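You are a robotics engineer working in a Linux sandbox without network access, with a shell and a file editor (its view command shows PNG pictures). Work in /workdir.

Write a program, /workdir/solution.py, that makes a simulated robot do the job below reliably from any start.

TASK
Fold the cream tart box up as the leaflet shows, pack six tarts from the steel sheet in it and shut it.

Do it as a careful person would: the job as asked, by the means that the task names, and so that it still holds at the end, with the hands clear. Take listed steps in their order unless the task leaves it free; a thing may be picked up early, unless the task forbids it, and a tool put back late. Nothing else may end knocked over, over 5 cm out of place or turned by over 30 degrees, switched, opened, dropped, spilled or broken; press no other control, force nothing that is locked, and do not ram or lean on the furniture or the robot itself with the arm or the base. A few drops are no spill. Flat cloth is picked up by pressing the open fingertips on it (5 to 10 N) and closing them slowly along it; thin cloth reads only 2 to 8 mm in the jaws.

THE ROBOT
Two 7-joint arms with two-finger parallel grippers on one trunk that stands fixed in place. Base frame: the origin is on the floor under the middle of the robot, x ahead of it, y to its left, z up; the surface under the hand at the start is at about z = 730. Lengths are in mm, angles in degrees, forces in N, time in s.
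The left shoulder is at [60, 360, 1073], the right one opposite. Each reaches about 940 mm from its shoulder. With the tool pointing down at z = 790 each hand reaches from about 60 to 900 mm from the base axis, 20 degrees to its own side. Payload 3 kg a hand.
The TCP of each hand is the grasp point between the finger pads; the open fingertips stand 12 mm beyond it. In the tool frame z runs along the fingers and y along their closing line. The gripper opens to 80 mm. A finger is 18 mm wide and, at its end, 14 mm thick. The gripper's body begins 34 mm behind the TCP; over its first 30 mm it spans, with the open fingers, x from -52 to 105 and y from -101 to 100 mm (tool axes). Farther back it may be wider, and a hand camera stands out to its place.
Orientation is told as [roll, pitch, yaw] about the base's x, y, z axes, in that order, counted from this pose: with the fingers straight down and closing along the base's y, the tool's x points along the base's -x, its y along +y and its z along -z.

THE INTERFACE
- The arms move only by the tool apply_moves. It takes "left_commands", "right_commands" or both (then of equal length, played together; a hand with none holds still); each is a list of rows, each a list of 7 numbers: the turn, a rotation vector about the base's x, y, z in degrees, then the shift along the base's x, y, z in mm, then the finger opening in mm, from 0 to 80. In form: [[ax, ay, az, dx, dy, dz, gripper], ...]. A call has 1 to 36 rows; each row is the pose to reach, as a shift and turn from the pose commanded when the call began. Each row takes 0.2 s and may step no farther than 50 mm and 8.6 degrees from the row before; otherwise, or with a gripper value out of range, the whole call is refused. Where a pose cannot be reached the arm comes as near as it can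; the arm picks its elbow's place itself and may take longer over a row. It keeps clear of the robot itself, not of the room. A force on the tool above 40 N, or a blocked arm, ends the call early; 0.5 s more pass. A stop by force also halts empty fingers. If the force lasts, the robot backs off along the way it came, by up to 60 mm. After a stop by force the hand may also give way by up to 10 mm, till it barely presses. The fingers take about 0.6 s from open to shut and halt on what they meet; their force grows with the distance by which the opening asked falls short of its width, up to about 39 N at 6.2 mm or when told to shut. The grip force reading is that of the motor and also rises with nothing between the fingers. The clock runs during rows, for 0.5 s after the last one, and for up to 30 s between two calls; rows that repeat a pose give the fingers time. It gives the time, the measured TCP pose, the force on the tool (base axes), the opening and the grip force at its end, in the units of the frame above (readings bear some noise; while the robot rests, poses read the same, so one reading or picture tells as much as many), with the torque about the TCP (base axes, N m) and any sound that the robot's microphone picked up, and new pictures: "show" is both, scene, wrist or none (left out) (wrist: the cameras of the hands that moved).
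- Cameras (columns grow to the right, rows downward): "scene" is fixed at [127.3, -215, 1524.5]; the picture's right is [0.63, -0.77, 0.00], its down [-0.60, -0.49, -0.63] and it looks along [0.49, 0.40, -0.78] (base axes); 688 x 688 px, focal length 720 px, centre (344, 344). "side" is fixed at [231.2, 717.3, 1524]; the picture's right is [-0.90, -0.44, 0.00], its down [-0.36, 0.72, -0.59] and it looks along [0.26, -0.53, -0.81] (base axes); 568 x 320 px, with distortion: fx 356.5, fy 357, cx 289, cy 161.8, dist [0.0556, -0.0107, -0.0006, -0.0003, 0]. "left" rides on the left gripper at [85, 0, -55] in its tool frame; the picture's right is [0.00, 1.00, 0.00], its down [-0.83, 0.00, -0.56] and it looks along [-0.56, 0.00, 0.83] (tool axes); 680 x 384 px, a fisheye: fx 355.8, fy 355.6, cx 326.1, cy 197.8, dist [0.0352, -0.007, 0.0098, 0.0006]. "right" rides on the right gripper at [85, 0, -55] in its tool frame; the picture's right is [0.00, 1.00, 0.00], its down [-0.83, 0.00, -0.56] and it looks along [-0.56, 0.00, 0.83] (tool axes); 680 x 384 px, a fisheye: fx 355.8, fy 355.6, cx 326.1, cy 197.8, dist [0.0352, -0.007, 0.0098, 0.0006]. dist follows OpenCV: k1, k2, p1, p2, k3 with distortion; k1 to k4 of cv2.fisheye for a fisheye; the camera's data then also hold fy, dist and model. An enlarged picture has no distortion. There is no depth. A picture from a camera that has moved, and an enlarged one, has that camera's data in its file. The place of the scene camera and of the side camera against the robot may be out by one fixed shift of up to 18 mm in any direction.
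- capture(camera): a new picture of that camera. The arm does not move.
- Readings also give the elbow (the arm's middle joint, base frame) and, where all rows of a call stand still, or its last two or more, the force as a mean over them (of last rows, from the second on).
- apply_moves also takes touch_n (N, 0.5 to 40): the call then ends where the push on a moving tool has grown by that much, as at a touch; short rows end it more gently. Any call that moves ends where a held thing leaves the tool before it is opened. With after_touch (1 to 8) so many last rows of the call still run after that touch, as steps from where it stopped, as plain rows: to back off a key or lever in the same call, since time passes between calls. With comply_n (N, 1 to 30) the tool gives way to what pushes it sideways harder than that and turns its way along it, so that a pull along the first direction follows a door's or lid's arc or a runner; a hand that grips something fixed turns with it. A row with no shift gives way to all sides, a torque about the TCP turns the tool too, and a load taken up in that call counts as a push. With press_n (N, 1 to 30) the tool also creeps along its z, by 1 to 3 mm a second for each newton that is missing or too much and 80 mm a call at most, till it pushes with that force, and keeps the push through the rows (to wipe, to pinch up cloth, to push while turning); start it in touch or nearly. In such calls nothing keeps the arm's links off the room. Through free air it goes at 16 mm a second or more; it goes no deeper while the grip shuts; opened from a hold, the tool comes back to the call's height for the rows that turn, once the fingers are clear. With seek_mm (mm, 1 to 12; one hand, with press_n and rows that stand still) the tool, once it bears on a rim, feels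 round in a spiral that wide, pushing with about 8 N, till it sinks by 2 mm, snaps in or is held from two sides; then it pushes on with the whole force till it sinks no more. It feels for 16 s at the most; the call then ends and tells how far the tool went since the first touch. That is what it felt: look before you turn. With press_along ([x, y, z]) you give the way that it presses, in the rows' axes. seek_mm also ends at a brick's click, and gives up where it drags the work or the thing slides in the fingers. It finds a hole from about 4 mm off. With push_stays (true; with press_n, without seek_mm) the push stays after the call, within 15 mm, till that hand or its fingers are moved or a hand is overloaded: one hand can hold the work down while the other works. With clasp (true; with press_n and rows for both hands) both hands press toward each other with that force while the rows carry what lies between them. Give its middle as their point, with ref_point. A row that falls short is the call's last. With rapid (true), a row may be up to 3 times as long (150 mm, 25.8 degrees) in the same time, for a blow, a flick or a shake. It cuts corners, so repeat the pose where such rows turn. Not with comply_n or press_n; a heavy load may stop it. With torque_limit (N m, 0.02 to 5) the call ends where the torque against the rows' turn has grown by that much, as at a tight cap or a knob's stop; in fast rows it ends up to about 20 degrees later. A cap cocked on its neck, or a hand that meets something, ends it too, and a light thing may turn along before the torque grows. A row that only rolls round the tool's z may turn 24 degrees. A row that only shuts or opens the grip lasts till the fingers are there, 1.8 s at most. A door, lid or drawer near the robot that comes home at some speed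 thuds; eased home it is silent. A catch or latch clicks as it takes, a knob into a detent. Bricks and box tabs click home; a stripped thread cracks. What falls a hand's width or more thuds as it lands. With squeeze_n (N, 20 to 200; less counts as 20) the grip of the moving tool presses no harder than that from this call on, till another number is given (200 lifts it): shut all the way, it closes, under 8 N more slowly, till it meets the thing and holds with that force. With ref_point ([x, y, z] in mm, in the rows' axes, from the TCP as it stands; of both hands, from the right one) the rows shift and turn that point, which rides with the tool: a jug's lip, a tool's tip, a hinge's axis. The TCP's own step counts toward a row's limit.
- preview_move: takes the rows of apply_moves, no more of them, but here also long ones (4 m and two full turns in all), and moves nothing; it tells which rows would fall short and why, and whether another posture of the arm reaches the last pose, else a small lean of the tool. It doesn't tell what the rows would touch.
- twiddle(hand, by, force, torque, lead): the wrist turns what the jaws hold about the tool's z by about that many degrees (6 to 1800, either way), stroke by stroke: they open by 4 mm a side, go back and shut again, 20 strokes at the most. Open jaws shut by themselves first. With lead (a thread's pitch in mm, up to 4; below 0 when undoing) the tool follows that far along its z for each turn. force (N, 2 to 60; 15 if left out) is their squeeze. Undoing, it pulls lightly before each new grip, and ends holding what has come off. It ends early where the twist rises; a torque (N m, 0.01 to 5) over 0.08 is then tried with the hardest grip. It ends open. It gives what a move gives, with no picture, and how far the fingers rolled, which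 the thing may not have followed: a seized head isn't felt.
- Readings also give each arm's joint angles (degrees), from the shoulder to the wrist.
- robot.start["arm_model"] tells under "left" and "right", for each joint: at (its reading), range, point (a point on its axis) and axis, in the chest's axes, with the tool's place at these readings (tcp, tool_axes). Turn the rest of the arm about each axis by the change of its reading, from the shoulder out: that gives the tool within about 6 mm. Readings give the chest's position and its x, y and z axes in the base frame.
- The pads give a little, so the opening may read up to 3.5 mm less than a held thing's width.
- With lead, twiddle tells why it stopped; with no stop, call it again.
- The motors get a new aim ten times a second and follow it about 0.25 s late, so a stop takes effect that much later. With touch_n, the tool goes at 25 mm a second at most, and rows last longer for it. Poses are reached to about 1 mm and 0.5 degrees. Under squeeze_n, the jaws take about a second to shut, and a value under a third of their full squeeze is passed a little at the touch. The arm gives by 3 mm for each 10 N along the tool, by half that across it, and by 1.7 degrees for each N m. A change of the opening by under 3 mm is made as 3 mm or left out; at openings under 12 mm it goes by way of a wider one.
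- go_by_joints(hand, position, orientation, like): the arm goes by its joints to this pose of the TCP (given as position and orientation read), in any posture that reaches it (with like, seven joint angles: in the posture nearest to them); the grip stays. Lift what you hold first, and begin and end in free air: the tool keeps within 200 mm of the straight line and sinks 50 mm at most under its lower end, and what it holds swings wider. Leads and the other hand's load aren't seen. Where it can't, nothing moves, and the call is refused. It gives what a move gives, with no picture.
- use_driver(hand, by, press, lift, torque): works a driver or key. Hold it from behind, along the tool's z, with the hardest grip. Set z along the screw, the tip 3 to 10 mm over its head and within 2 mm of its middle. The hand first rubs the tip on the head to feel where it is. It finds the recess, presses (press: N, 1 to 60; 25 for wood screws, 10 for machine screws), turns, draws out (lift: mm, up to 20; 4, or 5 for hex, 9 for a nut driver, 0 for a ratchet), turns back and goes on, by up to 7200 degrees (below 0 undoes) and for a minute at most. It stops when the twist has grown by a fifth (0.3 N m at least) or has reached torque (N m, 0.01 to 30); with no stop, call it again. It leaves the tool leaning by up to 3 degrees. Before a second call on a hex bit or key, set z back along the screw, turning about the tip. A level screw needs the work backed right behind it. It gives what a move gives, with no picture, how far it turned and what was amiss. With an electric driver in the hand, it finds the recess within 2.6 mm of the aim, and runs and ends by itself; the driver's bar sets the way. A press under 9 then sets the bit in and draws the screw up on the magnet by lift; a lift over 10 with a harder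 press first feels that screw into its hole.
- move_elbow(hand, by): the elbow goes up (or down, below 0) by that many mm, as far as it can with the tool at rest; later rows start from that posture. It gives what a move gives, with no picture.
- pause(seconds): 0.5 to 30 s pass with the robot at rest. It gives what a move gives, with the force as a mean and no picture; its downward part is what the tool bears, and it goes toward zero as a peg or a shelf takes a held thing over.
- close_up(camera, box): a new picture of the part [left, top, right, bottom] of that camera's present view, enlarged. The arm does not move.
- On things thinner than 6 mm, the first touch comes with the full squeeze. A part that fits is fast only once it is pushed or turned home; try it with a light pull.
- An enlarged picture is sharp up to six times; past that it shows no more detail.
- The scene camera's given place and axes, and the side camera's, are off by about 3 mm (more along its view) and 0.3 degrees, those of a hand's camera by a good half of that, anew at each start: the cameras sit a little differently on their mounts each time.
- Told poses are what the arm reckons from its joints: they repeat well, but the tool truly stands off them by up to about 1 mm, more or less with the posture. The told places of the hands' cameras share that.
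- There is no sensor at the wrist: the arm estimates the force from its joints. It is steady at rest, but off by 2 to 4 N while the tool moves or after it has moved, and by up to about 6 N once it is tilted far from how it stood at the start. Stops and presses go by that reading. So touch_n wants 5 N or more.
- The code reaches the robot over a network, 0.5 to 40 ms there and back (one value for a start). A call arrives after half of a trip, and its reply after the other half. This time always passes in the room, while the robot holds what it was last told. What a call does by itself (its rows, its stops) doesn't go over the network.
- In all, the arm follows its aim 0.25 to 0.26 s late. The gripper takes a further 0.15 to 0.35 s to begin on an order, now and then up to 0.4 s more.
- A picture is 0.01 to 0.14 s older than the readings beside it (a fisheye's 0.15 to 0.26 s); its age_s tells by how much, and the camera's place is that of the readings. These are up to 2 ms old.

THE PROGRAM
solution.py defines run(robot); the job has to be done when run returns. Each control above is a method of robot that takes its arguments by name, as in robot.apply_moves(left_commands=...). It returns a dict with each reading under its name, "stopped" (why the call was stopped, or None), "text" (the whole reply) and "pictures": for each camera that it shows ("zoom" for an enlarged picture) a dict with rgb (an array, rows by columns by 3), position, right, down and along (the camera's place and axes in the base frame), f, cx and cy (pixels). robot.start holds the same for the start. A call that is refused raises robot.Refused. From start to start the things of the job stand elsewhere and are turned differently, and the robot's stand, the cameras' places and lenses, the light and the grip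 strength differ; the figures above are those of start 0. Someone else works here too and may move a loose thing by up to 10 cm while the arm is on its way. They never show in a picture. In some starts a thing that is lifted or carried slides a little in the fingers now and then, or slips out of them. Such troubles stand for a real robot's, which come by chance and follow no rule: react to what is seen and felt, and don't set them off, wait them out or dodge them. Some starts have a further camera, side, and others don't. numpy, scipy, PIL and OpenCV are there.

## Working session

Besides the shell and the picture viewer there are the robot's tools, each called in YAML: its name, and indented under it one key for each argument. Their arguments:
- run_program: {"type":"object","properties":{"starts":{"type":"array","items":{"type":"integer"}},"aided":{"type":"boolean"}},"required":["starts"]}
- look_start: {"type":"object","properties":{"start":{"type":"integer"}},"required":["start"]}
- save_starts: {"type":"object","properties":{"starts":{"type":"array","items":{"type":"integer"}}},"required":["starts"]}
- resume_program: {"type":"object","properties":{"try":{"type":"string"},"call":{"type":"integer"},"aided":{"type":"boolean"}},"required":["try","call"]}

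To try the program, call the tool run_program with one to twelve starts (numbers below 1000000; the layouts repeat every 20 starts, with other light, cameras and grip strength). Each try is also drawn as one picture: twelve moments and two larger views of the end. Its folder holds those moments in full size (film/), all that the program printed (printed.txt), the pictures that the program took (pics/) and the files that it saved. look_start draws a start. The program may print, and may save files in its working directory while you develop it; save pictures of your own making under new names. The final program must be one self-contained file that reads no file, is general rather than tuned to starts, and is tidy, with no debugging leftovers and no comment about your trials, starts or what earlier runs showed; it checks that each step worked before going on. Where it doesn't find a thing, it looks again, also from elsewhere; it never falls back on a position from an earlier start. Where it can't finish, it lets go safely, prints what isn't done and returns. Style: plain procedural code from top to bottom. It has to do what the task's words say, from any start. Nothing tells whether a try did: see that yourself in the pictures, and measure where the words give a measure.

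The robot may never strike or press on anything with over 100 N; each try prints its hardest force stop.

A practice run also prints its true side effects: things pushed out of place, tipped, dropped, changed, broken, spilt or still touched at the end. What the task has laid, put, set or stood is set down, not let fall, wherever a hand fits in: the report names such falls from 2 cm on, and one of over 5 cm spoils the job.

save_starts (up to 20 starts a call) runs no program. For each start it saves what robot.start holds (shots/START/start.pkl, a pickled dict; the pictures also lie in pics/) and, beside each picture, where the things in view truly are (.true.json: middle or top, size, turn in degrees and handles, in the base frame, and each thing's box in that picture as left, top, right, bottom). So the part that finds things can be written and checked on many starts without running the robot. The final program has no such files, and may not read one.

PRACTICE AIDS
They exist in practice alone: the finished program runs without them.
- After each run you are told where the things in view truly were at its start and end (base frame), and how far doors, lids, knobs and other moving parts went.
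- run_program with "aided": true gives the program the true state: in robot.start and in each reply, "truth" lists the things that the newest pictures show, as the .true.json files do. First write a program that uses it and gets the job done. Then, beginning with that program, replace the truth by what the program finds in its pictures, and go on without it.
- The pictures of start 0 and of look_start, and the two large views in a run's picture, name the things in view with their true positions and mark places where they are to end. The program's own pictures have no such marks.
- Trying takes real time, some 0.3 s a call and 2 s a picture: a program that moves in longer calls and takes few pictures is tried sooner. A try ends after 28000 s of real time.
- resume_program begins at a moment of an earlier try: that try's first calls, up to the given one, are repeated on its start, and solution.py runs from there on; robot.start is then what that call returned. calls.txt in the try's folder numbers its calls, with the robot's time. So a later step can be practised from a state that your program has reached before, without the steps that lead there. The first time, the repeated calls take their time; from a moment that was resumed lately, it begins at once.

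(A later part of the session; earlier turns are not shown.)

```bash
cd /workdir; ls; cat lib0.py lib1.py lib2.py lib3.py
```

```text
__pycache__
cam.py
e1.py
e10.py
e11.py
e12.py
e13.py
e14.py
e15.py
e16.py
e17.py
e18.py
e19.py
e2.py
e3.py
e4.py
e5.py
e6.py
e7.py
e8.py
e9.py
k2.py
k3.py
kin.py
lib0.py
lib1.py
lib2.py
lib3.py
lib4.py
mk.sh
pics
runs
shots
show.sh
solution.py
start0
import numpy as np
import cv2
from scipy.spatial.transform import Rotation as Rot
np.set_printoptions(precision=1, suppress=True, linewidth=200)
R0 = np.diag([-1.0, 1.0, -1.0])
S = {}
def rot(axis, deg):
    a = np.asarray(axis, float)
    return Rot.from_rotvec(a / np.linalg.norm(a) * np.radians(deg)).as_matrix()
def unit(v):
    v = np.asarray(v, float); return v / np.linalg.norm(v)
def measured(h):
    r = S['r']
    return np.array(r[h + '_position'], float), Rot.from_euler('xyz', r[h + '_orientation'], degrees=True).as_matrix() @ R0
def force(h): return np.array(S['r'][h + '_contact_force'], float)
def init(robot):
    S['robot'] = robot; S['r'] = robot.start; S['cmd'] = {}; S['T'] = {}; S['n'] = 0
    for h in ('left', 'right'):
        S['cmd'][h] = measured(h) + (min(80.0, robot.start[h + '_finger_gap']),)
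    note(robot.start)
def note(r):
    for t in r.get('truth') or []:
        S['T'][t['name'].replace('cream tart box ', '')] = t
def dense(a, ways, mm, deg):
    out = []
    for b in ways:
        rv = Rot.from_matrix(b[1] @ a[1].T).as_rotvec()
        n = max(1, int(np.ceil(max(np.linalg.norm(b[0] - a[0]) / mm, np.degrees(np.linalg.norm(rv)) / deg) - 1e-6)))
        for i in range(1, n + 1):
            out.append((a[0] + (b[0] - a[0]) * i / n, Rot.from_rotvec(rv * i / n).as_matrix() @ a[1], a[2] + (b[2] - a[2]) * i / n))
        a = b
    return out
def move(left=None, right=None, mm=40, deg=8, **kw):
    P = {h: dense(S['cmd'][h], w, mm, deg) for h, w in (('left', left), ('right', right)) if w}
    n = max(len(v) for v in P.values())
    for h in P: P[h] += [P[h][-1]] * (n - len(P[h]))
    for i in range(0, n, 36):
        args = {}
        for h in P:
            p0, r0, _ = S['cmd'][h]
            args[h + '_commands'] = [[float(x) for x in np.r_[np.degrees(Rot.from_matrix(R @ r0.T).as_rotvec()), p - p0, np.clip(g, 0, 80)]] for p, R, g in P[h][i:i + 36]]
        r = S['r'] = S['robot'].apply_moves(**args, **kw); S['n'] += 1
        note(r)
        for h in P:
            S['cmd'][h] = P[h][i:i + 36][-1]
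            m = measured(h)
            if r['stopped'] or 'press_n' in kw or np.linalg.norm(m[0] - S['cmd'][h][0]) > 12:
                if not kw: print('RESYNC', h, m[0] - S['cmd'][h][0], r['stopped'], [l[:200] for l in r['text'].split('\n') if 'short by' in l])
                S['cmd'][h] = m + (S['cmd'][h][2],)
        if r['stopped']:
            return r
    return r
def project(c, P):
    d = np.asarray(P, float) - np.asarray(c['position'])
    x = d @ np.asarray(c['right']); y = d @ np.asarray(c['down']); z = d @ np.asarray(c['along'])
    k = c.get('dist')
    if c.get('model') == 'fisheye':
        r = np.hypot(x, y) + 1e-9; t = np.arctan2(r, z); t2 = t * t
        s = t * (1 + t2 * (k[0] + t2 * (k[1] + t2 * (k[2] + t2 * k[3])))) / r
        u, v = x * s, y * s
    else:
        u, v = x / z, y / z
    return np.stack([c['cx'] + c['f'] * u, c['cy'] + c.get('fy', c['f']) * v], -1)
def zoom(P, size=300, cam='scene'):
    c = S['robot'].start['pictures'][cam] if cam in S['robot'].start['pictures'] else None
    if c is None:
        c = S.setdefault('cam' + cam, None) or S['robot'].capture(camera=cam)['pictures'][cam]; S['cam' + cam] = c
    uv = project(c, P); h = size / 2 * c['f'] / np.linalg.norm(np.asarray(P) - c['position'])
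    H, W = c['rgb'].shape[:2]
    u = np.clip(uv[0], h, W - h); v = np.clip(uv[1], h, H - h)
    r = S['robot'].close_up(camera=cam, box=[int(max(0, u - h)), int(max(0, v - h)), int(min(W, u + h)), int(min(H, v + h))]); S['n'] += 1
    note(r)
    return r
def angles(r):
    o = []
    for t in r.get('truth') or []:
        if 'now' in t: o.append('%s=%d' % (t['name'].replace('cream tart box ', '').replace('left ', 'L').replace('right ', 'R'), t['now']))
        elif t['name'] == 'cream tart box': o.append('box=%s y%d t%d' % ([int(x) for x in t['centre']], t['yaw'], t['tilt']))
    return ' '.join(o)
def tool(z, cam):
    z = unit(z); x = np.asarray(cam, float); x = unit(x - z * (x @ z))
    return np.stack([x, np.cross(z, x), z], 1)
def frame():
    t = S['T']['cream tart box']
    return np.array([t['centre'][0], t['centre'][1], 730.0]), rot([0, 0, 1], t['yaw'])
def B(p, F=None):
    o, R = F or S['F']
    return o + R @ np.asarray(p, float)
def BR(R, F=None):
    return (F or S['F'])[1] @ R
def local(p, F=None):
    o, R = F or S['F']
    return R.T @ (np.asarray(p, float) - o)
def at(p, R, g, pt=(0, 0, 12)):
    Rw = BR(R)
    return (B(p) - Rw @ np.asarray(pt, float), Rw, g)
def tip(h):
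    p, R = measured(h)
    return local(p + R[:, 2] * 12)
def rep(tag, h, z=None, size=300):
    s = '%s [%d] tip %s F %s gap %.1f/%.1f %s' % (tag, S['n'], tip(h), S['F'][1].T @ force(h), S['r'][h + '_finger_gap'], S['r'][h + '_finger_force'], S['r']['stopped'] or '')
    if z is not None:
        s += ' | ' + angles(zoom(B(z), size))
    print(s)
def shifted(h, d, g=None):
    p, R, g0 = S['cmd'][h]
    return (p + np.asarray(d, float), R, g0 if g is None else g)
def lean(cam, deg):
    c = unit(cam)
    return tool(-c * np.sin(np.radians(deg)) - np.array([0, 0, 1.]) * np.cos(np.radians(deg)), c)
def planar(C, u, cam):
    C=np.asarray(C,float); u=np.asarray(u,float); up=np.array([0,0,1.])
    def f(pu,pz,phi,g,off=0):
        a=np.radians(phi); e=u*np.cos(a)+up*np.sin(a); z=u*np.sin(a)-up*np.cos(a)
        return at(C+u*pu+up*pz-e*off,tool(z,cam),g)
    return f
def rep(tag, h, z=None, size=200, only=None):
    r=S['r']
    s = '%s [%d] tip %s F %s T %s gap %.1f/%.1f %s' % (tag, S['n'], tip(h), S['F'][1].T @ force(h), S['F'][1].T @ np.array(r[h+'_ft_torque'])*10, r[h + '_finger_gap'], r[h + '_finger_force'], (r['stopped'] or '')[:70])
    snd=[l for l in r['text'].split('\n') if 'sound' in l or 'click' in l]
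    if snd: s+=' SND '+' '.join(snd)[:80]
    if z is not None:
        a=angles(zoom(B(z), size))
        import re
        s += ' | ' + re.sub(r'[A-Za-z][a-zA-Z ]*=-?0(?= |$) ?','',a)
    print(s)
TH=2.9
def gap(h): return S['r'][h+'_finger_gap']
def gf(h): return S['r'][h+'_finger_force']
def look(name=None,Z=(0,0,0),size=300):
    zoom(B(Z),size)
    if name: return S['T'][name]['now']
def reframe():
    zoom(B([0,0,0]),250); S['F']=frame()
def mv(h,ways,**kw): return move(**{h:ways},**kw)
def ang(*names): return '/'.join('%.0f'%S['T'][n]['now'] if n in S['T'] else '?' for n in names)
def grab(h,E,u,cam,g,phis,names,press=5.5,keep=4.5,rate=2,out=4,watch=True):
    """E: point of the edge; the outer finger comes down outside it, the inner one g further in"""
    f=planar(E,u,cam); Z=np.array(E)
    t0=-np.degrees(TH/(g+14)); c=out-g/2; z0=TH-g/2*np.radians(-t0)
    mv(h,[f(c,60,t0,g)]); mv(h,[f(c,5,t0,g)],mm=10); mv(h,[f(c,z0-press,t0,g)],mm=1.5)
    gc=g; s=names[0]+' N%.0f:'%force(h)[2]
    while gf(h)<keep and gc>g-18:
        gc-=3.3; mv(h,[f(c,z0-press,t0,gc)]*2); s+=' %.1f/%.1f'%(gap(h),gf(h))
    g0=gap(h); ua=c-g0/2-14; s+=' |'
    def st(phi):
        p=f(ua,TH-press,phi,g0,-g0/2-14) if phi>0 else f(ua+14,TH-press,phi,g0,-g0/2)
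        return (p[0],p[1],gc)
    for phi in phis:
        g0=gap(h)
        mv(h,[st(0),st(phi)] if phi==phis[0] else [st(phi)],mm=10,deg=rate)
        if watch: look(None,Z,250)
        s+=' p%d:%s(%.1f)'%(phi,ang(*names),gf(h))
        if S['r']['stopped']: break
        if gf(h)<keep and phi!=phis[-1]:
            gc-=3.3; mv(h,[st(phi)]*2); s+='>%.1f'%gf(h)
    mv(h,[shifted(h,[0,0,press+2])],mm=2)
    mv(h,[shifted(h,[0,0,8],min(80,gc+20)),shifted(h,[0,0,70],min(80,gc+20))],mm=10)
    look(None,Z,250); print(s,'end',ang(*names))
    reframe()
UP=np.array([0,0,1.])
def yawof(R): return np.degrees(np.arctan2(-R[1,0],-R[0,0]))
LIM={'left':(-213,115),'right':(-99,229)}
def wrap(h,y):
    mid=sum(LIM[h])/2
    return (y-mid+180)%360-180+mid
def route(h,pose,z=None):
    p0,Ra,g0=S['cmd'][h]; p1,Rb,g1=pose
    z=max(p0[2],p1[2]) if z is None else z
    ya,yb=wrap(h,yawof(Ra)),wrap(h,yawof(Rb))
    w=[(np.r_[p0[:2],max(z,p0[2])],Ra,g0)] if z>p0[2]+1 else []
    if abs(yb-ya)>120:
        for t in (1/3,2/3):
            w.append((np.r_[(p0+(p1-p0)*t)[:2],z],rot(UP,ya+(yb-ya)*t)@R0,g1))
    w.append((np.r_[p1[:2],max(z,p1[2])],Rb,g1))
    if z>p1[2]+1: w.append(pose)
    return w
def go(z=860,**kw):
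    return move(**{h:route(h,p,z) for h,p in kw.items()})
def pin(h,xy,cam,g=80,press=7,ln=0):
    R=lean(cam,ln); pt=(9*np.sign(ln),0,12)
    mv(h,[at([*xy,TH+4],R,g,pt)],mm=15); mv(h,[at([*xy,TH-press],R,g,pt)],mm=1.6)
def up(h,d=80,g=None):
    mv(h,[shifted(h,[0,0,10]),],mm=4); mv(h,[shifted(h,[0,0,d-10],g)],mm=20)
def arcpose(C,u,cam,g):
    C=np.asarray(C,float);u=np.asarray(u,float);cam=np.asarray(cam,float);s=np.sign(cam@u)
    def f(th,r,ln=0,dz=0,du=0):
        t=np.radians(th); e=u*np.cos(t)+UP*np.sin(t); n=u*np.sin(t)-UP*np.cos(t)
        return at(C+UP*(1.45+dz)+e*r+n*1.45+u*du,lean(cam,ln*s),g,(-9*s,0,12))
    return f
def preview(**W):
    P={h:dense(S['cmd'][h],w,400,60) for h,w in W.items()}
    n=max(len(v) for v in P.values()); args={}
    for h in P:
        P[h]+=[P[h][-1]]*(n-len(P[h])); p0,r0,_=S['cmd'][h]
        args[h+'_commands']=[[float(x) for x in np.r_[np.degrees(Rot.from_matrix(R@r0.T).as_rotvec()),p-p0,g]] for p,R,g in P[h]]
    return S['robot'].preview_move(**args)
def drag(h,xy,yaw,grip=(0,25),cam=(-1,0,0),press=5):
    R=lean(cam,0)
    go(**{h:at([*grip,60],R,80)}); pin(h,grip,cam,press=press)
    S['F']=(np.array([*xy,730.]),rot(UP,yaw))
    mv(h,[at([*grip,TH-press],R,80)],mm=6,deg=2); rep('drag',h)
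    up(h,70); reframe(); print('frame',S['F'][0],S['T']['cream tart box']['yaw'])
def drag2(xy,yaw,press=4.5):
    G={'left':(0,235),'right':(0,-125)}; R=lean([-1,0,0],0)
    P=lambda z:{h:at([*G[h],z],R,0) for h in G}
    go(**P(60)); move(**{h:[p] for h,p in P(TH+4).items()},mm=15); move(**{h:[p] for h,p in P(TH-press).items()},mm=1.6)
    o0,R1=S['F']; y0=np.degrees(np.arctan2(R1[1,0],R1[0,0])); o1=np.array([*xy,730.])
    n=int(max(np.linalg.norm(o1-o0)/6,abs(yaw-y0)/1.5))+1; W={h:[] for h in G}
    for i in range(1,n+1):
        S['F']=(o0+(o1-o0)*i/n,rot(UP,y0+(yaw-y0)*i/n))
        for h,p in P(TH-press).items(): W[h].append(p)
    move(**W); rep('drag','left'); rep('drag','right')
    move(**{h:[shifted(h,[0,0,8])] for h in G},mm=4); move(**{h:[shifted(h,[0,0,70])] for h in G})
    reframe(); print('frame',S['F'][0],S['T']['cream tart box']['yaw'])
from scipy.optimize import least_squares
def fk(h,q):
    m=S['AM'][h]; P=np.array(m['point']+[m['tcp']],float); A=np.array(m['axis'],float); T=np.array(m['tool_axes'],float).T
    for i in range(7):
        R=rot(A[i],q[i]-m['at'][i]); P[i+1:]=(P[i+1:]-P[i])@R.T+P[i]; A[i+1:]=A[i+1:]@R.T; T=R@T
    return P+[0,0,1073],T
def ik(h,p,R,q3=0):
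    rg=np.array(S['AM'][h]['range'],float); sg=-1 if h=='left' else 1
    az=np.degrees(np.arctan2(p[1]+sg*360,p[0]-60))
    q0=np.clip([sg*az,25,q3,120,0,40,sg*(az-wrap(h,yawof(R)))],rg[:,0]+1,rg[:,1]-1)
    def res(q):
        P,T=fk(h,q); return np.r_[P[7]-p,300*Rot.from_matrix(T@R.T).as_rotvec(),(q[2]-q3)]
    r=least_squares(res,q0,bounds=(rg[:,0],rg[:,1]),xtol=1e-4); return r.x,np.linalg.norm(r.fun[:6])
def posture(h,q3=0):
    p,R,g=S['cmd'][h]; q,e=ik(h,p,R,q3)
    if abs(q[2]-S['r'][h+'_joint angles'][2])<6: return
    S['r']=S['robot'].go_by_joints(hand=h,position=[float(x) for x in p],orientation=[float(x) for x in Rot.from_matrix(R@R0).as_euler('xyz',degrees=True)],like=[float(x) for x in q]); S['n']+=1
    S['cmd'][h]=measured(h)+(g,)
def q(h): return np.array(S['r'][h+'_joint angles']).round().astype(int)
AM_FIXED=None
S['AM']={'left': {'at': [0.6, -4.17, -0.23, 123.94, 0.02, 60.23, 0.46], 'range': [[-164.0, 164.0], [-99.0, 99.0], [-164.0, 164.0], [6.0, 174.0], [-164.0, 164.0], [-33.0, 179.0], [-209.0, 119.0]], 'point': [[60.0, 360.0, 0.0], [60.0, 360.0, 0.0], [37.0, 360.2, 315.2], [119.3, 359.7, 321.2], [493.6, 357.3, 202.1], [493.6, 357.3, 202.1], [581.6, 356.7, 95.1]], 'axis': [[0.0, 0.0, -1.0], [0.0104, 0.9999, 0.0], [0.0727, -0.0008, -0.9974], [0.0064, 1.0, -0.0003], [-0.868, 0.0057, 0.4965], [0.0062, 1.0, -0.0006], [0.0, 0.0006, 1.0]], 'slides': [False, False, False, False, False, False, False], 'tcp': [581.6, 356.6, -4.9], 'tool_axes': [[-1.0, -0.0019, 0.0], [-0.0019, 1.0, -0.0006], [0.0, -0.0006, -1.0]]}, 'right': {'at': [17.97, 0.67, 4.23, 121.87, -0.07, 57.49, 22.18], 'range': [[-164.0, 164.0], [-99.0, 99.0], [-164.0, 164.0], [6.0, 174.0], [-164.0, 164.0], [-33.0, 179.0], [-209.0, 119.0]], 'point': [[60.0, -360.0, 0.0], [60.0, -360.0, 0.0], [63.5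, -358.9, 316.0], [139.9, -327.7, 315.0], [480.7, -188.5, 178.0], [480.7, -188.5, 178.0], [562.1, -155.3, 71.0]], 'axis': [[0.0, 0.0, 1.0], [-0.3085, 0.9512, 0.0], [0.0111, 0.0036, 0.9999], [-0.3778, 0.9259, 0.0009], [0.7804, 0.3189, -0.5378], [-0.3784, 0.9256, -0.0002], [-0.0003, -0.0003, -1.0]], 'slides': [False, False, False, False, False, False, False], 'tcp': [562.1, -155.3, -29.0], 'tool_axes': [[-1.0, -0.001, 0.0003], [-0.001, 1.0, -0.0003], [-0.0003, -0.0003, -1.0]]}}
def oerr(h):
    return S['F'][1].T@np.degrees(Rot.from_matrix(measured(h)[1]@S['cmd'][h][1].T).as_rotvec())
def perr(h): return S['F'][1].T@(measured(h)[0]-S['cmd'][h][0])
def rp(tag,h,Z=None,*names):
    s='%s[%d] F%s dp%s do%s g%.1f/%.1f'%(tag,S['n'],S['F'][1].T@force(h),perr(h),oerr(h),gap(h),gf(h))
    if S['r']['stopped']: s+=' STOP '+S['r']['stopped'][:90]
    snd=[l for l in S['r']['text'].split('\n') if 'sound' in l or 'click' in l or 'heard' in l]
    if snd: s+=' SND '+' '.join(snd)[:80]
    if Z is not None:
        a=angles(zoom(B(Z),250)); import re
        if S.get('only'): a=' '.join('%s=%d'%(n.replace('left ','L').replace('right ','R').replace(' ',''),S['T'][n]['now']) for n in S['only'] if n in S['T'])
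        a=re.sub(r'[A-Za-z][a-zA-Z ]*=-?0(?= |$) ?','',a); a=re.sub(r'box=.*? t\d+ ?','',a)
        t=S['T']['cream tart box']; s+=' |%s t%d '%(local(t['centre'])[:2].round().astype(int),t['tilt'])+a
    print(s.replace('  ',' '))
def ratchet(W,C,u,cam,L,g,top,name,first=19,push=8.5):
    f=arcpose(C,u,cam,g); Z=np.array(C)+np.array(u)*L/2; step=np.degrees(1.8/L)
    mv(W,[f(0,L+5,0,5)],mm=15)
    w=[f(0,L+5,0,-0.7),f(0,L-push,0,-0.7)]+[f(t,L-push) for t in np.arange(step,first+.1,step)]
    mv(W,w,mm=2.2); rp('ratchet1',W,Z)
    mv(W,[f(first-5,L-push+3),f(first-10,L-push+5),f(first-10,L+5)],mm=2.2); rp(' rel',W,Z)
    w=[f(0,L+5,0,3),f(0,L+5,0,-0.7),f(0,L-push,0,-0.7)]
    mv(W,w,mm=2.2); rp(' push',W,Z)
    for ts in np.array_split(np.arange(step,top+.1,step),4):
        mv(W,[f(t,L-push*np.interp(t,[20,45],[1,.3]),0,-np.interp(t,[20,45],[0,4])) for t in ts],mm=3); rp(' th%d'%ts[-1],W,Z)
    mv(W,[f(top*.7,L-2,0,-4),f(top*.4,L,0,-4),f(top*.4,L+10,0,-4),f(top*.4,L+10,0,60)],mm=8); rp(' free',W,Z)
def cgeom(L,a,th,h=12,pmax=25):
    t=np.radians(th); n=np.array([np.sin(t),-np.cos(t)]); piv=np.array([-a-14,1.45])
    d=L*np.array([np.cos(t),np.sin(t)])+1.45*n-piv; D=np.hypot(*d); b=np.arctan2(d[1],d[0])
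    phi=np.clip(b-np.arcsin(min(1,h/D)),0,np.radians(pmax))
    if th>90+np.degrees(phi):
        phi=min(np.radians(pmax),np.arctan2(*((L-9)*np.array([np.sin(t),np.cos(t)])+1.45*n[::-1]-piv[::-1])))
        return np.degrees(phi),(1.45-n@piv)/(n@[np.cos(phi),np.sin(phi)])-14
    return np.degrees(phi),D*np.cos(b-phi)-14
def compass(h,C,u,cam,L,a,th0,th1,N=17,pmax=25,watch=5):
    f=planar(C,u,cam); Z=np.array(C); hc=min(14,L*np.sin(np.radians(th0))-3)
    def P(phi,g,n=N,dz=0):
        return f(-a-14,TH+dz-n/2.8,phi+np.degrees(n*(g/2+14)*KR),g,-g/2-14)
    phi,g=cgeom(L,a,th0,hc,pmax); g0=min(80,g+6)
    go(**{h:P(phi,g0,0,65)}); mv(h,[P(phi,g0,0,4)],mm=12); mv(h,[P(phi,g0,0),P(phi,g0)],mm=1.6,deg=1.2); rp('compass',h,Z)
    w=[]; gl=g0
    for th in np.arange(th0,th1+.1,1.):
        p,g=cgeom(L,a,th,hc,pmax)
        if g<12.5: break
        if g<gl-3.3 or th==th1: w+=[P(p,gl),P(p,g)] if abs(p-phi)>1.5 else [P(p,g)]; gl=g; phi=p
    for ws in np.array_split(np.arange(len(w)),watch):
        mv(h,[w[i] for i in ws]+[w[ws[-1]]],mm=10,deg=4); rp(' g%.0f'%w[ws[-1]][2],h,Z)
    p,g=cgeom(L,a,max(th0,0.57*(th1-13)-8),hc,pmax); g=min(80,g+4)
    mv(h,[P(p,g)],mm=3); mv(h,[P(p,g),P(p,g,0,3)],mm=3); mv(h,[P(p,g,0,70)],mm=15); rp(' free',h,Z)
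KR=np.radians(4)/1000
def edgelift(h,C,u,cam,L=45,press=9,b=22,top=30):
    f=planar(C,u,cam); Z=np.array(C); d=3; t=np.radians(b); g=(L+d)*np.cos(t)+TH*np.sin(t)
    def P(du,dz,phi,gc):
        p=f(-d+du,TH+dz,phi,g,-g/2) if phi<=0 else f(-d-14+du,TH+dz,phi,g,-g/2-14)
        return (p[0],p[1],gc)
    go(**{h:P(10,60,-b,g)}); mv(h,[P(10,1.5,-b,g)],mm=8); mv(h,[P(-1.5,1.5,-b,g),P(-1.5,-press,-b,g)],mm=1.8)
    gc=g-3.6; mv(h,[P(-1.5,-press,-b,gc)]*3); rp('edge',h,Z)
    for ps in ((-16,-8,0),(10,20,top)):
        mv(h,[P(-1.5,-press,p,gc) for p in ps],mm=5,deg=3); rp(' phi%d'%ps[-1],h,Z)
    gc-=6.6; mv(h,[P(-1.5,-press,top,gc+3.3)]*2+[P(-1.5,-press,top,gc)]*2); rp(' close',h,Z)
    mv(h,[P(-1.5,-press,p,gc+10) for p in (top,20,10,0)],mm=5,deg=4)
    mv(h,[P(-1.5,4,0,gc+10)],mm=3); mv(h,[P(5,4,0,gc+22)]*2+[P(5,70,0,gc+22)],mm=12); rp(' free',h,Z)
def park(h):
    p=np.array([430,560,930.]) if h=='left' else np.array([480,-150,900.])
    go(**{h:(p,rot(UP,wrap(h,yawof(S['cmd'][h][1])))@R0,80)},z=880)
```

```bash
cd /workdir; cat lib4.py; cat e18.py; cat e19.py; cat mk.sh show.sh; tail -5 runs/046_start6/calls.txt; ls runs/046_start6
```

```text
X=np.array([1.,0,0]); Y=np.array([0,1.,0])
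OUT={'left':X,'right':-X}
OTHER={'left':'right','right':'left'}
def psi(F=None):
    R=(F or S['F'])[1]; return np.degrees(np.arctan2(R[1,0],R[0,0]))
def mkF(x,y,a): return (np.array([x,y,730.]),rot(UP,a))
def truthF():
    zoom(B([0,0,0]),420); S['F']=frame(); print('frame',S['F'][0][:2],psi().round(1))
def slide(goal,press=4.5,G={'left':(118,100),'right':(-40,-158)},cams={'left':X,'right':-Y}):
    P=lambda z:{h:at([*G[h],z],lean(cams[h],0),0) for h in G}
    go(**P(60)); move(**{h:[p] for h,p in P(TH+4).items()},mm=15); move(**{h:[p] for h,p in P(TH-press).items()},mm=1.8)
    W={h:[] for h in G}
    for o1,y1 in goal:
        o0=S['F'][0]; y0=psi(); o1=np.array([*o1,730.])
        n=int(max(np.linalg.norm(o1-o0)/14,abs(y1-y0)/4.5))+1
        for i in range(1,n+1):
            S['F']=(o0+(o1-o0)*i/n,rot(UP,y0+(y1-y0)*i/n))
            for h,p in P(TH-press).items(): W[h].append(p)
    move(**W); rp('slide','left'); rp('slide','right')
    move(**{h:[shifted(h,[0,0,8]),shifted(h,[0,0,16]),shifted(h,[0,0,50]),shifted(h,[0,0,90])] for h in G})
    truthF()
def press_pin(h,xy,cam,press=9.5,g=80,tilt=0):
    R=rot(X,tilt)@lean(cam,0); mv(h,[at([*xy,TH+3],R,g)],mm=15); mv(h,[at([*xy,TH-press],R,g)],mm=2.1)
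def truth0():
    r=S['robot'].capture(camera='scene'); note(r); S['F']=frame(); print('frame',S['F'][0][:2],psi().round(1))
def fold(W,C,u,L,pinxy,top,g=60,push=9,dbg=False,hold=20):
    P=OTHER[W]; u=np.array(u,float); C=np.array(C,float); Z=C+u*L/2; D=Z if dbg else None
    def f(pu,z,ln): return at(C+u*pu+UP*z,lean(u,ln),g,(-9,0,12))
    def arc(th,ln=15,s=9,r=L):
        t=np.radians(th); d=max(t,np.radians(90-ln)); s=min(s,(r*np.sin(t)-18*np.sin(np.radians(ln)))/np.sin(d))
        return f(r*np.cos(t)+1.45*np.sin(t)-s*np.cos(d),1.45+r*np.sin(t)-1.45*np.cos(t)-s*np.sin(d),ln)
    move(**{P:[at([*pinxy,75],lean(-u,0),80)],W:[f(L+4,75,0)]})
    press_pin(P,pinxy,-u); rp('pin',P)
    mv(W,[f(L+4,4,0)],mm=15); mv(W,[f(L+4,-1.5,0)],mm=2); z0=tip(W)[2]
    r=L-push
    mv(W,[f(L+4,z0+.6,0),f(L-1,z0+.6,0),f(r,z0+.3,0)],mm=2.2); rp('push',W,D)
    mv(W,[f(r,0,4),f(r,1.2,8),f(r,2.6,12),f(r,4.2,15),f(r,6,15),f(r,8,15)]+[f(r*np.cos(t),r*np.sin(t),15) for t in np.radians(np.arange(17,46,4))]); rp(' 45',W,Z)
    mv(W,[f(L*np.cos(t)-3,L*np.sin(t)-9,15) for t in np.radians([35,28,21])]+[f(L+5,5.5,15)],mm=4)
    mv(W,[arc(t) for t in np.arange(12,61,4)]); rp(' 60',W,D)
    mv(W,[arc(t,min(15,178-t)) for t in np.linspace(67,top,12)]); S['robot'].pause(seconds=hold); rp(' top',W,Z)
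    mv(W,[arc(t) for t in np.linspace(top-10,70,8)]+[f(22,45,8),f(26,75,0)])
    up(P,80); rp(' free',W,Z)
def earpose(sx,sy):
    def f(th,z=14,dr=0):
        a=np.radians(th); e=np.array([-sx*np.sin(a),sy*np.cos(a),0]); n=np.array([sx*np.cos(a),sy*np.sin(a),0])
        h=np.array([sx*(91.5+np.interp(th,[60,120],[2,7])),sy*73.5,z]); ln=np.interp(th,[50,90],[20,0])
        if th<=90: return at(h+e*(np.interp(th,[60,90],[44,48])+dr)+n*1.45+Y*sy*14,lean(X*sx,ln),0,(-9,0,12))
        return at(h+e*np.interp(th,[90,120],[30,40])+n*1.45+Y*sy*14,lean(X*sx,0),0,(9,0,12))
    return f
def ear(W,sx,sy,top,hold=0):
    f=earpose(sx,sy); Z=[sx*90,sy*80,20]
    mv(W,[f(-25,80,-12)]); mv(W,[f(-25,14,-12)],mm=15); t0=-10
    for tp in top:
        mv(W,[f(t) for t in np.arange(t0,tp+.1,10)]+[f(tp)])
        if hold: S['robot'].pause(seconds=hold)
        rp('ear %d'%tp,W,Z); t0=(tp*.35)//10*10
        mv(W,[f(t) for t in np.arange(tp-15,t0,-15)]); rp(' back',W,Z)
    mv(W,[shifted(W,[0,0,70])],mm=20)
def ear(W,sx,sy,top=135,hold=8):
    f=earpose(sx,sy); Z=[sx*90,sy*80,20]
    mv(W,[f(-25,80,-12)]); mv(W,[f(-25,14,-12)],mm=15)
    mv(W,[f(t) for t in np.arange(-10,top,10)]+[f(top)]); S['robot'].pause(seconds=hold); rp('ear',W,Z)
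    mv(W,[f(t) for t in np.arange(top-15,55,-15)]+[f(55),f(55,70)]); rp(' back',W,Z)
def ears():
    for W,sx in (('left',1),('right',-1)):
        P=OTHER[W]; xy=(-60*sx,-107*sx)
        move(**{P:[at([*xy,80],lean(OUT[P],0),0)],W:[at([120*sx,100*sx,85],lean(OUT[W],0),0)]})
        press_pin(P,xy,OUT[P],6,0)
        ear(W,sx,sx); ear(W,sx,-sx); up(P,80); truthF()
def front(dbg=True):
    W,P='right','left'; H=np.array([0,-76.5,1.45]); Z=[0,-80,20]; D=Z if dbg else None
    def f(x,y,z,ln=0,g=0):
        R=rot(X,ln)@lean(-X,0); s=np.sign(R[1,1])
        return at([x,y,z],R,g,(0,s*(g/2+14),12))
    move(**{P:[at([55,92,80],lean(X,0),80)],W:[f(-22,-174.3,80)]})
    press_pin(P,(55,92),X,tilt=.7); rp('pin',P)
    x=-18; L=93.8; e=-170.3; r=L-6
    mv(W,[f(x,e-4,4)],mm=15); mv(W,[f(x,e-4,-1.5)],mm=2); z0=tip(W)[2]
    mv(W,[f(x,e-4,z0+.6),f(x,e+1,z0+.6),f(x,e+6,z0+.3)],mm=2.2); rp('push',W,D)
    mv(W,[f(x,-76.5-np.sqrt(r*r-z*z),z,min(10,z*1.8)) for z in (1,2.5,4,6,8,11,14,18,22,26,30,35,40,45,50)]); rp(' 35',W,Z)
    mv(W,[f(x,-76.5-np.sqrt(L*L-z*z),z-9,10) for z in (45,35,25)]+[f(x,e-8,6,10)],mm=8); rp(' rel',W,D)
    x=-68; L=96.5
    mv(W,[f(x,e-30,5.5,0,38)]+[f(x,e-30,5.5,0,38)]*3,mm=15)
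    def a1(th):
        t=np.radians(th); return f(x,-76.5-L*np.cos(t)-1.45*np.sin(t)+1.5,max(5.5,1.45+L*np.sin(t)-11),np.interp(th,[10,30],[0,10]),38)
    mv(W,[a1(t) for t in np.arange(6,51,4)]); rp(' 50',W,D)
    mv(W,[a1(t) for t in np.arange(55,91,5)]); rp(' 90',W,D)
    def a2(th,g=38):
        t=np.radians(th); return f(x,-76.5+40*np.sin(t)-1.45*np.cos(t),46.7+40*np.cos(t)+1.45*np.sin(t),10,g)
    mv(W,[a2(t) for t in np.arange(7.5,46,7.5)]); rp(' a45',W,D)
    mv(W,[a2(t) for t in np.arange(52.5,76,7.5)]); rp(' a75',W,D)
    mv(W,[f(x,-38,z,10,38) for z in (53,49,45,41)]); rp(' z41',W,D)
    mv(W,[f(x,-38,z,ln,38) for z,ln in ((37,10),(33,8),(29,6),(25,4))]); rp(' z25',W,D)
    mv(W,[f(x,-39,z,ln,38) for z,ln in ((20,2),(15,0),(10,0))]); rp(' z10',W,D)
    for g in (28,18,12,0):
        mv(W,[at([x,-73,10],lean(-X,0),g)]*3,squeeze_n=25); rp(' g%d'%g,W,D)
    mv(W,[at([x,-73,10],lean(-X,0),24)]*3); rp(' open',W,D)
    mv(W,[at([x,-73,80],lean(-X,0),24)],mm=15); up(P,80); rp(' free',W,Z)
def carry(h,p,cam,goals,lift=1.5):
    R=lean(cam,0); P=lambda z,g:at([*p,z],R,g)
    go(**{h:P(85,36)}); mv(h,[P(16,36)],mm=15); mv(h,[P(16,0)]*5,squeeze_n=25); rp('pinch',h)
    w=[P(16+lift,0)]
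    for o1,y1 in goals:
        o0=S['F'][0]; y0=psi(); o1=np.array([*o1,730.]); y1=y0+(y1-y0+180)%360-180
        n=int(max(np.linalg.norm(o1-o0)/12,abs(y1-y0)/4))+1
        for i in range(1,n+1):
            S['F']=(o0+(o1-o0)*i/n,rot(UP,y0+(y1-y0)*i/n)); w.append(P(16+lift,0))
    mv(h,w+[P(16,0)]); mv(h,[P(16,36)]*3); mv(h,[P(90,36)],mm=20); truthF()
def run(robot):
    init(robot); truth0(); S['only']=['front wall','wall top','inner wall','left side','right side','left front ear','right front ear']
    W='right'; Z=[0,-80,20]; sh=lambda d,g=0:shifted(W,BR(np.eye(3))@np.array(d,float),g)
    mv(W,[sh([0,0,0])]*5,squeeze_n=200); rp('full',W,Z)
    mv(W,[sh([0,-5,0])],mm=1.5); rp('push',W,Z)
    mv(W,[sh([0,0,4])],mm=1.5); rp('lift',W,Z)
    mv(W,[sh([0,0,3])],mm=1.5); rp('lift',W,Z)
    mv(W,[sh([0,5,0])],mm=1.5); rp('unpush',W,Z)
    mv(W,[sh([0,0,-7])],mm=1.5); rp('down',W,Z)
    mv(W,[sh([0,0,0],30)]*4); rp('open',W,Z)
    mv(W,[sh([0,0,70],30)],mm=15); rp('free',W,Z)
def slide(goal,press,G,cams,g=0,mm=14,dg=4.5,chunk=4):
    P=lambda z:{h:at([*G[h],z],lean(cams[h],0),g) for h in G}
    go(**P(60)); move(**{h:[p] for h,p in P(TH+4).items()},mm=15); move(**{h:[p] for h,p in P(TH-press).items()},mm=1.8)
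    print('down',force('left'),force('right'))
    W={h:[] for h in G}
    for o1,y1 in goal:
        o0=S['F'][0]; y0=psi(); o1=np.array([*o1,730.])
        n=int(max(np.linalg.norm(o1-o0)/mm,abs(y1-y0)/dg))+1
        for i in range(1,n+1):
            S['F']=(o0+(o1-o0)*i/n,rot(UP,y0+(y1-y0)*i/n))
            for h,p in P(TH-press).items(): W[h].append(p)
    for i in range(0,len(W['left']),chunk):
        r=move(**{h:w[i:i+chunk] for h,w in W.items()}); print(' ',force('left'),perr('left'),force('right'),perr('right'),(r['stopped'] or '')[:40])
        if r['stopped']: break
    move(**{h:[shifted(h,[0,0,8]),shifted(h,[0,0,16]),shifted(h,[0,0,50]),shifted(h,[0,0,90])] for h in G})
    truthF()
def run(robot):
    init(robot); S['F']=frame()
    move(right=[(np.array([480,-150,900.]),R0,80)])
    slide([((495,285),10),((495,285),30)],3,{'left':(118,100),'right':(-40,-158)},{'left':Y,'right':-Y},mm=7,dg=2,chunk=3)
    slide([((495,275),70)],3,{'left':(68,140),'right':(-68,-156)},{'left':X,'right':-X},mm=7,dg=2,chunk=7)
    slide([((495,275),30)],3,{'left':(68,140),'right':(-68,-156)},{'left':X,'right':-X},mm=14,dg=4,chunk=20)
    slide([((495,275),70)],2,{'left':(118,100),'right':(-118,-103)},{'left':X,'right':-X},mm=7,dg=2,chunk=30)
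#!/bin/bash
cat "$@" > solution.py; python3 -m py_compile solution.py
#!/bin/bash
cut -c1-${2:-200} $(ls -d /workdir/runs/* | tail -1)/printed.txt | head -${1:-100}
209 327.8 s close_up
210 330.4 s apply_moves
211 330.4 s close_up
212 332.0 s apply_moves
213 332.0 s close_up
calls.txt
film
film.png
pics
printed.txt
solution.py
```

View /workdir/runs/046_start6/film.png

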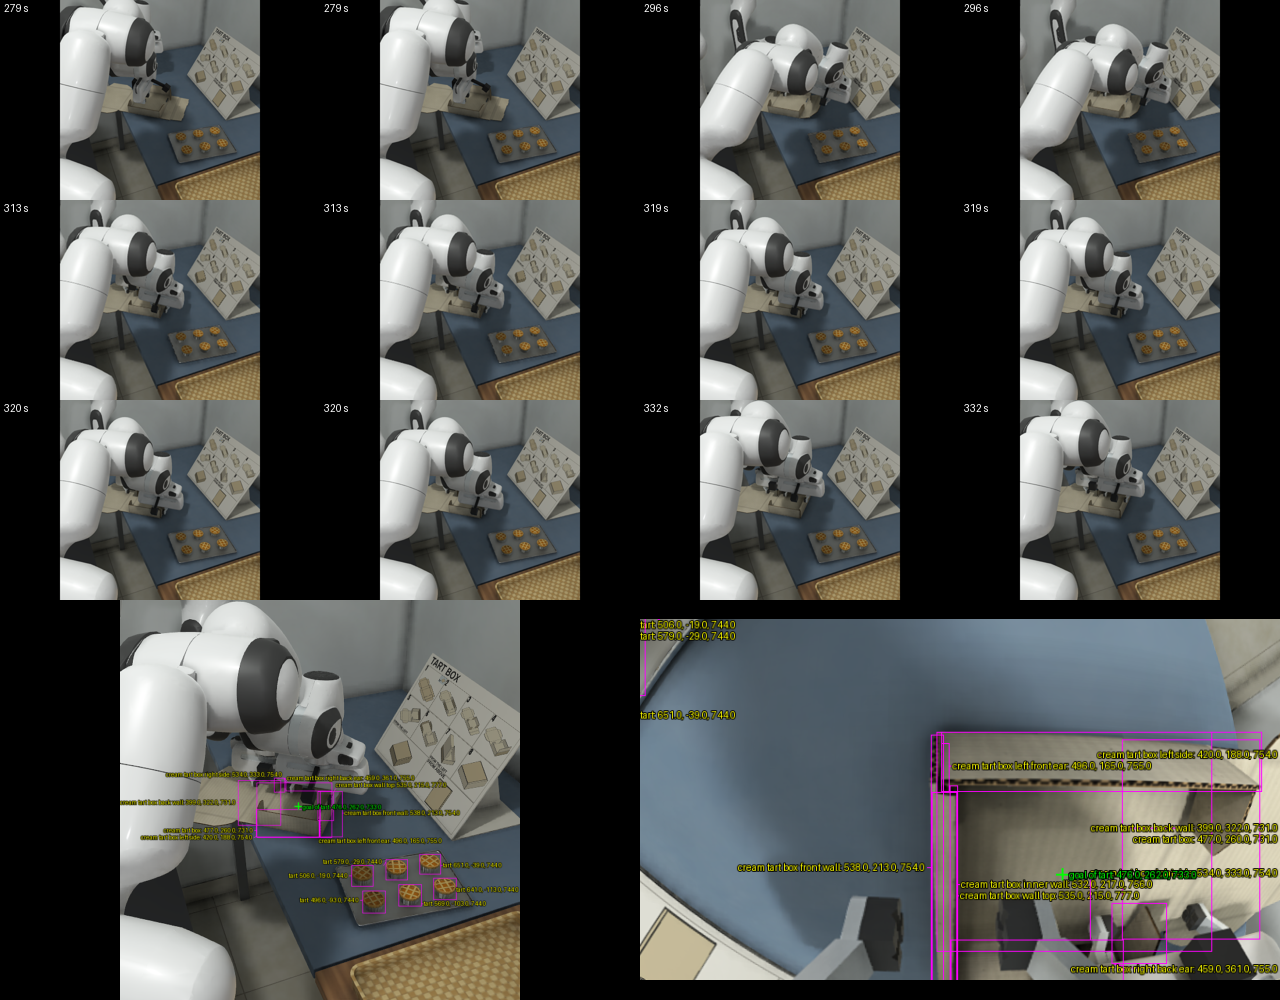

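```bash
cd /workdir; ls pics | head -60; cat cam.py; ls shots/6/pics; cat shots/6/pics/*scene*.true.json | head -150
```

```text
a.png
all0.png
all1.png
blank.png
leaf0.png
leaf1.png
tops.png
import numpy as np, cv2, json, pickle
from PIL import Image
def load(path):
    c=json.load(open(path[:-4]+'.json')); c['rgb']=np.array(Image.open(path).convert('RGB')); return c
def project(c,P):
    d=np.asarray(P,float)-np.asarray(c['position'])
    x=d@np.asarray(c['right']);y=d@np.asarray(c['down']);z=d@np.asarray(c['along'])
    k=c.get('dist')
    if c.get('model')=='fisheye':
        r=np.hypot(x,y)+1e-9;t=np.arctan2(r,z);t2=t*t
        s=t*(1+t2*(k[0]+t2*(k[1]+t2*(k[2]+t2*k[3]))))/r
        u,v=x*s,y*s
    else:
        zz=np.where(z>1,z,1e-3);u,v=x/zz,y/zz
        if k is not None:
            r2=np.minimum(u*u+v*v,2.5);s=1+r2*(k[0]+r2*(k[1]+r2*k[4]))
            u,v=u*s+2*k[2]*u*v+k[3]*(r2+2*u*u),v*s+k[2]*(r2+2*v*v)+2*k[3]*u*v
    return np.stack([c['cx']+c['f']*u,c['cy']+c.get('fy',c['f'])*v],-1)
def top(c,o,yaw,xr,yr,z,s):
    xs=np.arange(xr[0],xr[1],s);ys=np.arange(yr[1],yr[0],-s)
    X,Y=np.meshgrid(xs,ys);a=np.radians(yaw)
    P=np.stack([o[0]+X*np.cos(a)-Y*np.sin(a),o[1]+X*np.sin(a)+Y*np.cos(a),np.full_like(X,z,dtype=float)],-1)
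    uv=project(c,P).astype(np.float32)
    return cv2.remap(c['rgb'],uv[...,0],uv[...,1],cv2.INTER_CUBIC)
000_left.json
000_left.png
000_left.true.json
000_right.json
000_right.png
000_right.true.json
000_scene.json
000_scene.png
000_scene.true.json
000_side.json
000_side.png
000_side.true.json
{"time_s": 0.0, "things": [{"name": "cream tart box", "centre": [495.0, 252.0, 731.0], "size": [183.0, 153.0, 3.0], "yaw": 2.0, "tilt": 0, "foot_top_z": [730.0, 733.0], "box": [244, 315, 408, 408]}, {"name": "tart", "centre": [569.0, -103.0, 744.0], "size": [42.0, 42.0, 20.0], "yaw": -48.0, "tilt": 0, "foot_top_z": [734.0, 754.0], "box": [479, 489, 518, 526]}, {"name": "cream tart box inside", "top": [495.0, 253.0, 733.0], "size": [156.0, 116.0], "yaw": 2.0}, {"name": "tart", "centre": [506.0, -19.0, 744.0], "size": [42.0, 42.0, 20.0], "yaw": 27.0, "tilt": 0, "foot_top_z": [734.0, 754.0], "box": [398, 456, 435, 492]}, {"name": "tart", "centre": [579.0, -29.0, 744.0], "size": [42.0, 42.0, 20.0], "yaw": -23.0, "tilt": 0, "foot_top_z": [734.0, 754.0], "box": [457, 446, 494, 481]}, {"name": "tart", "centre": [651.0, -39.0, 744.0], "size": [42.0, 42.0, 20.0], "yaw": -73.0, "tilt": 0, "foot_top_z": [734.0, 754.0], "box": [515, 437, 551, 471]}, {"name": "tart", "centre": [496.0, -93.0, 744.0], "size": [42.0, 42.0, 20.0], "yaw": 2.0, "tilt": 0, "foot_top_z": [734.0, 754.0], "box": [417, 500, 456, 538]}, {"name": "tart", "centre": [641.0, -113.0, 744.0], "size": [42.0, 42.0, 20.0], "yaw": -98.0, "tilt": 0, "foot_top_z": [734.0, 754.0], "box": [539, 478, 578, 515]}, {"name": "steel sheet", "centre": [574.0, -66.0, 734.0], "size": [165.0, 235.0, 8.0], "yaw": 82.0, "tilt": 0, "foot_top_z": [730.0, 738.0], "box": [370, 430, 609, 564]}, {"name": "cream tart box right back ear", "centre": [605.0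, 354.0, 731.0], "handles": [[600.0, 373.0, 731.0]], "moves": "turns", "axis": [1.0, 0.04, 0.0], "pivot": [607.0, 329.0, 731.0], "now": 0.0, "shut_open": [90.0, 0.0], "box": [350, 294, 389, 316]}, {"name": "cream tart box back wall", "centre": [491.0, 351.0, 731.0], "moves": "turns", "axis": [1.0, 0.04, 0.0], "pivot": [492.0, 328.0, 731.0], "now": -0.0, "shut_open": [90.0, 0.0], "box": [235, 300, 361, 344]}, {"name": "cream tart box right lid wing", "centre": [592.0, 451.0, 731.0], "handles": [[603.0, 462.0, 731.0]], "moves": "turns", "axis": [0.04, -1.0, 0.0], "pivot": [575.0, 448.0, 731.0], "now": 0.0, "shut_open": [90.0, 0.0], "box": [313, 258, 356, 299]}, {"name": "basket", "centre": [555.0, -325.0, 748.0], "size": [190.0, 345.0, 36.0], "yaw": -90.0, "tilt": 0, "foot_top_z": [730.0, 766.0], "box": [396, 535, 688, 688]}, {"name": "cream tart box right side", "centre": [609.0, 256.0, 731.0], "moves": "turns", "axis": [0.04, -1.0, 0.0], "pivot": [586.0, 255.0, 731.0], "now": 0.0, "shut_open": [90.0, 0.0], "box": [363, 310, 437, 372]}, {"name": "cream tart box lid", "centre": [488.0, 445.0, 731.0], "moves": "turns", "axis": [1.0, 0.04, 0.0], "pivot": [490.0, 373.0, 731.0], "now": 0.0, "shut_open": [90.0, 0.0], "box": [208, 257, 347, 327]}, {"name": "leaflet", "centre": [848.0, 227.0, 863.0], "size": [420.0, 193.0, 265.0], "yaw": -92.0, "tilt": 0, "foot_top_z": [730.0, 995.0], "box": [437, 157, 688, 415]}]}
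```

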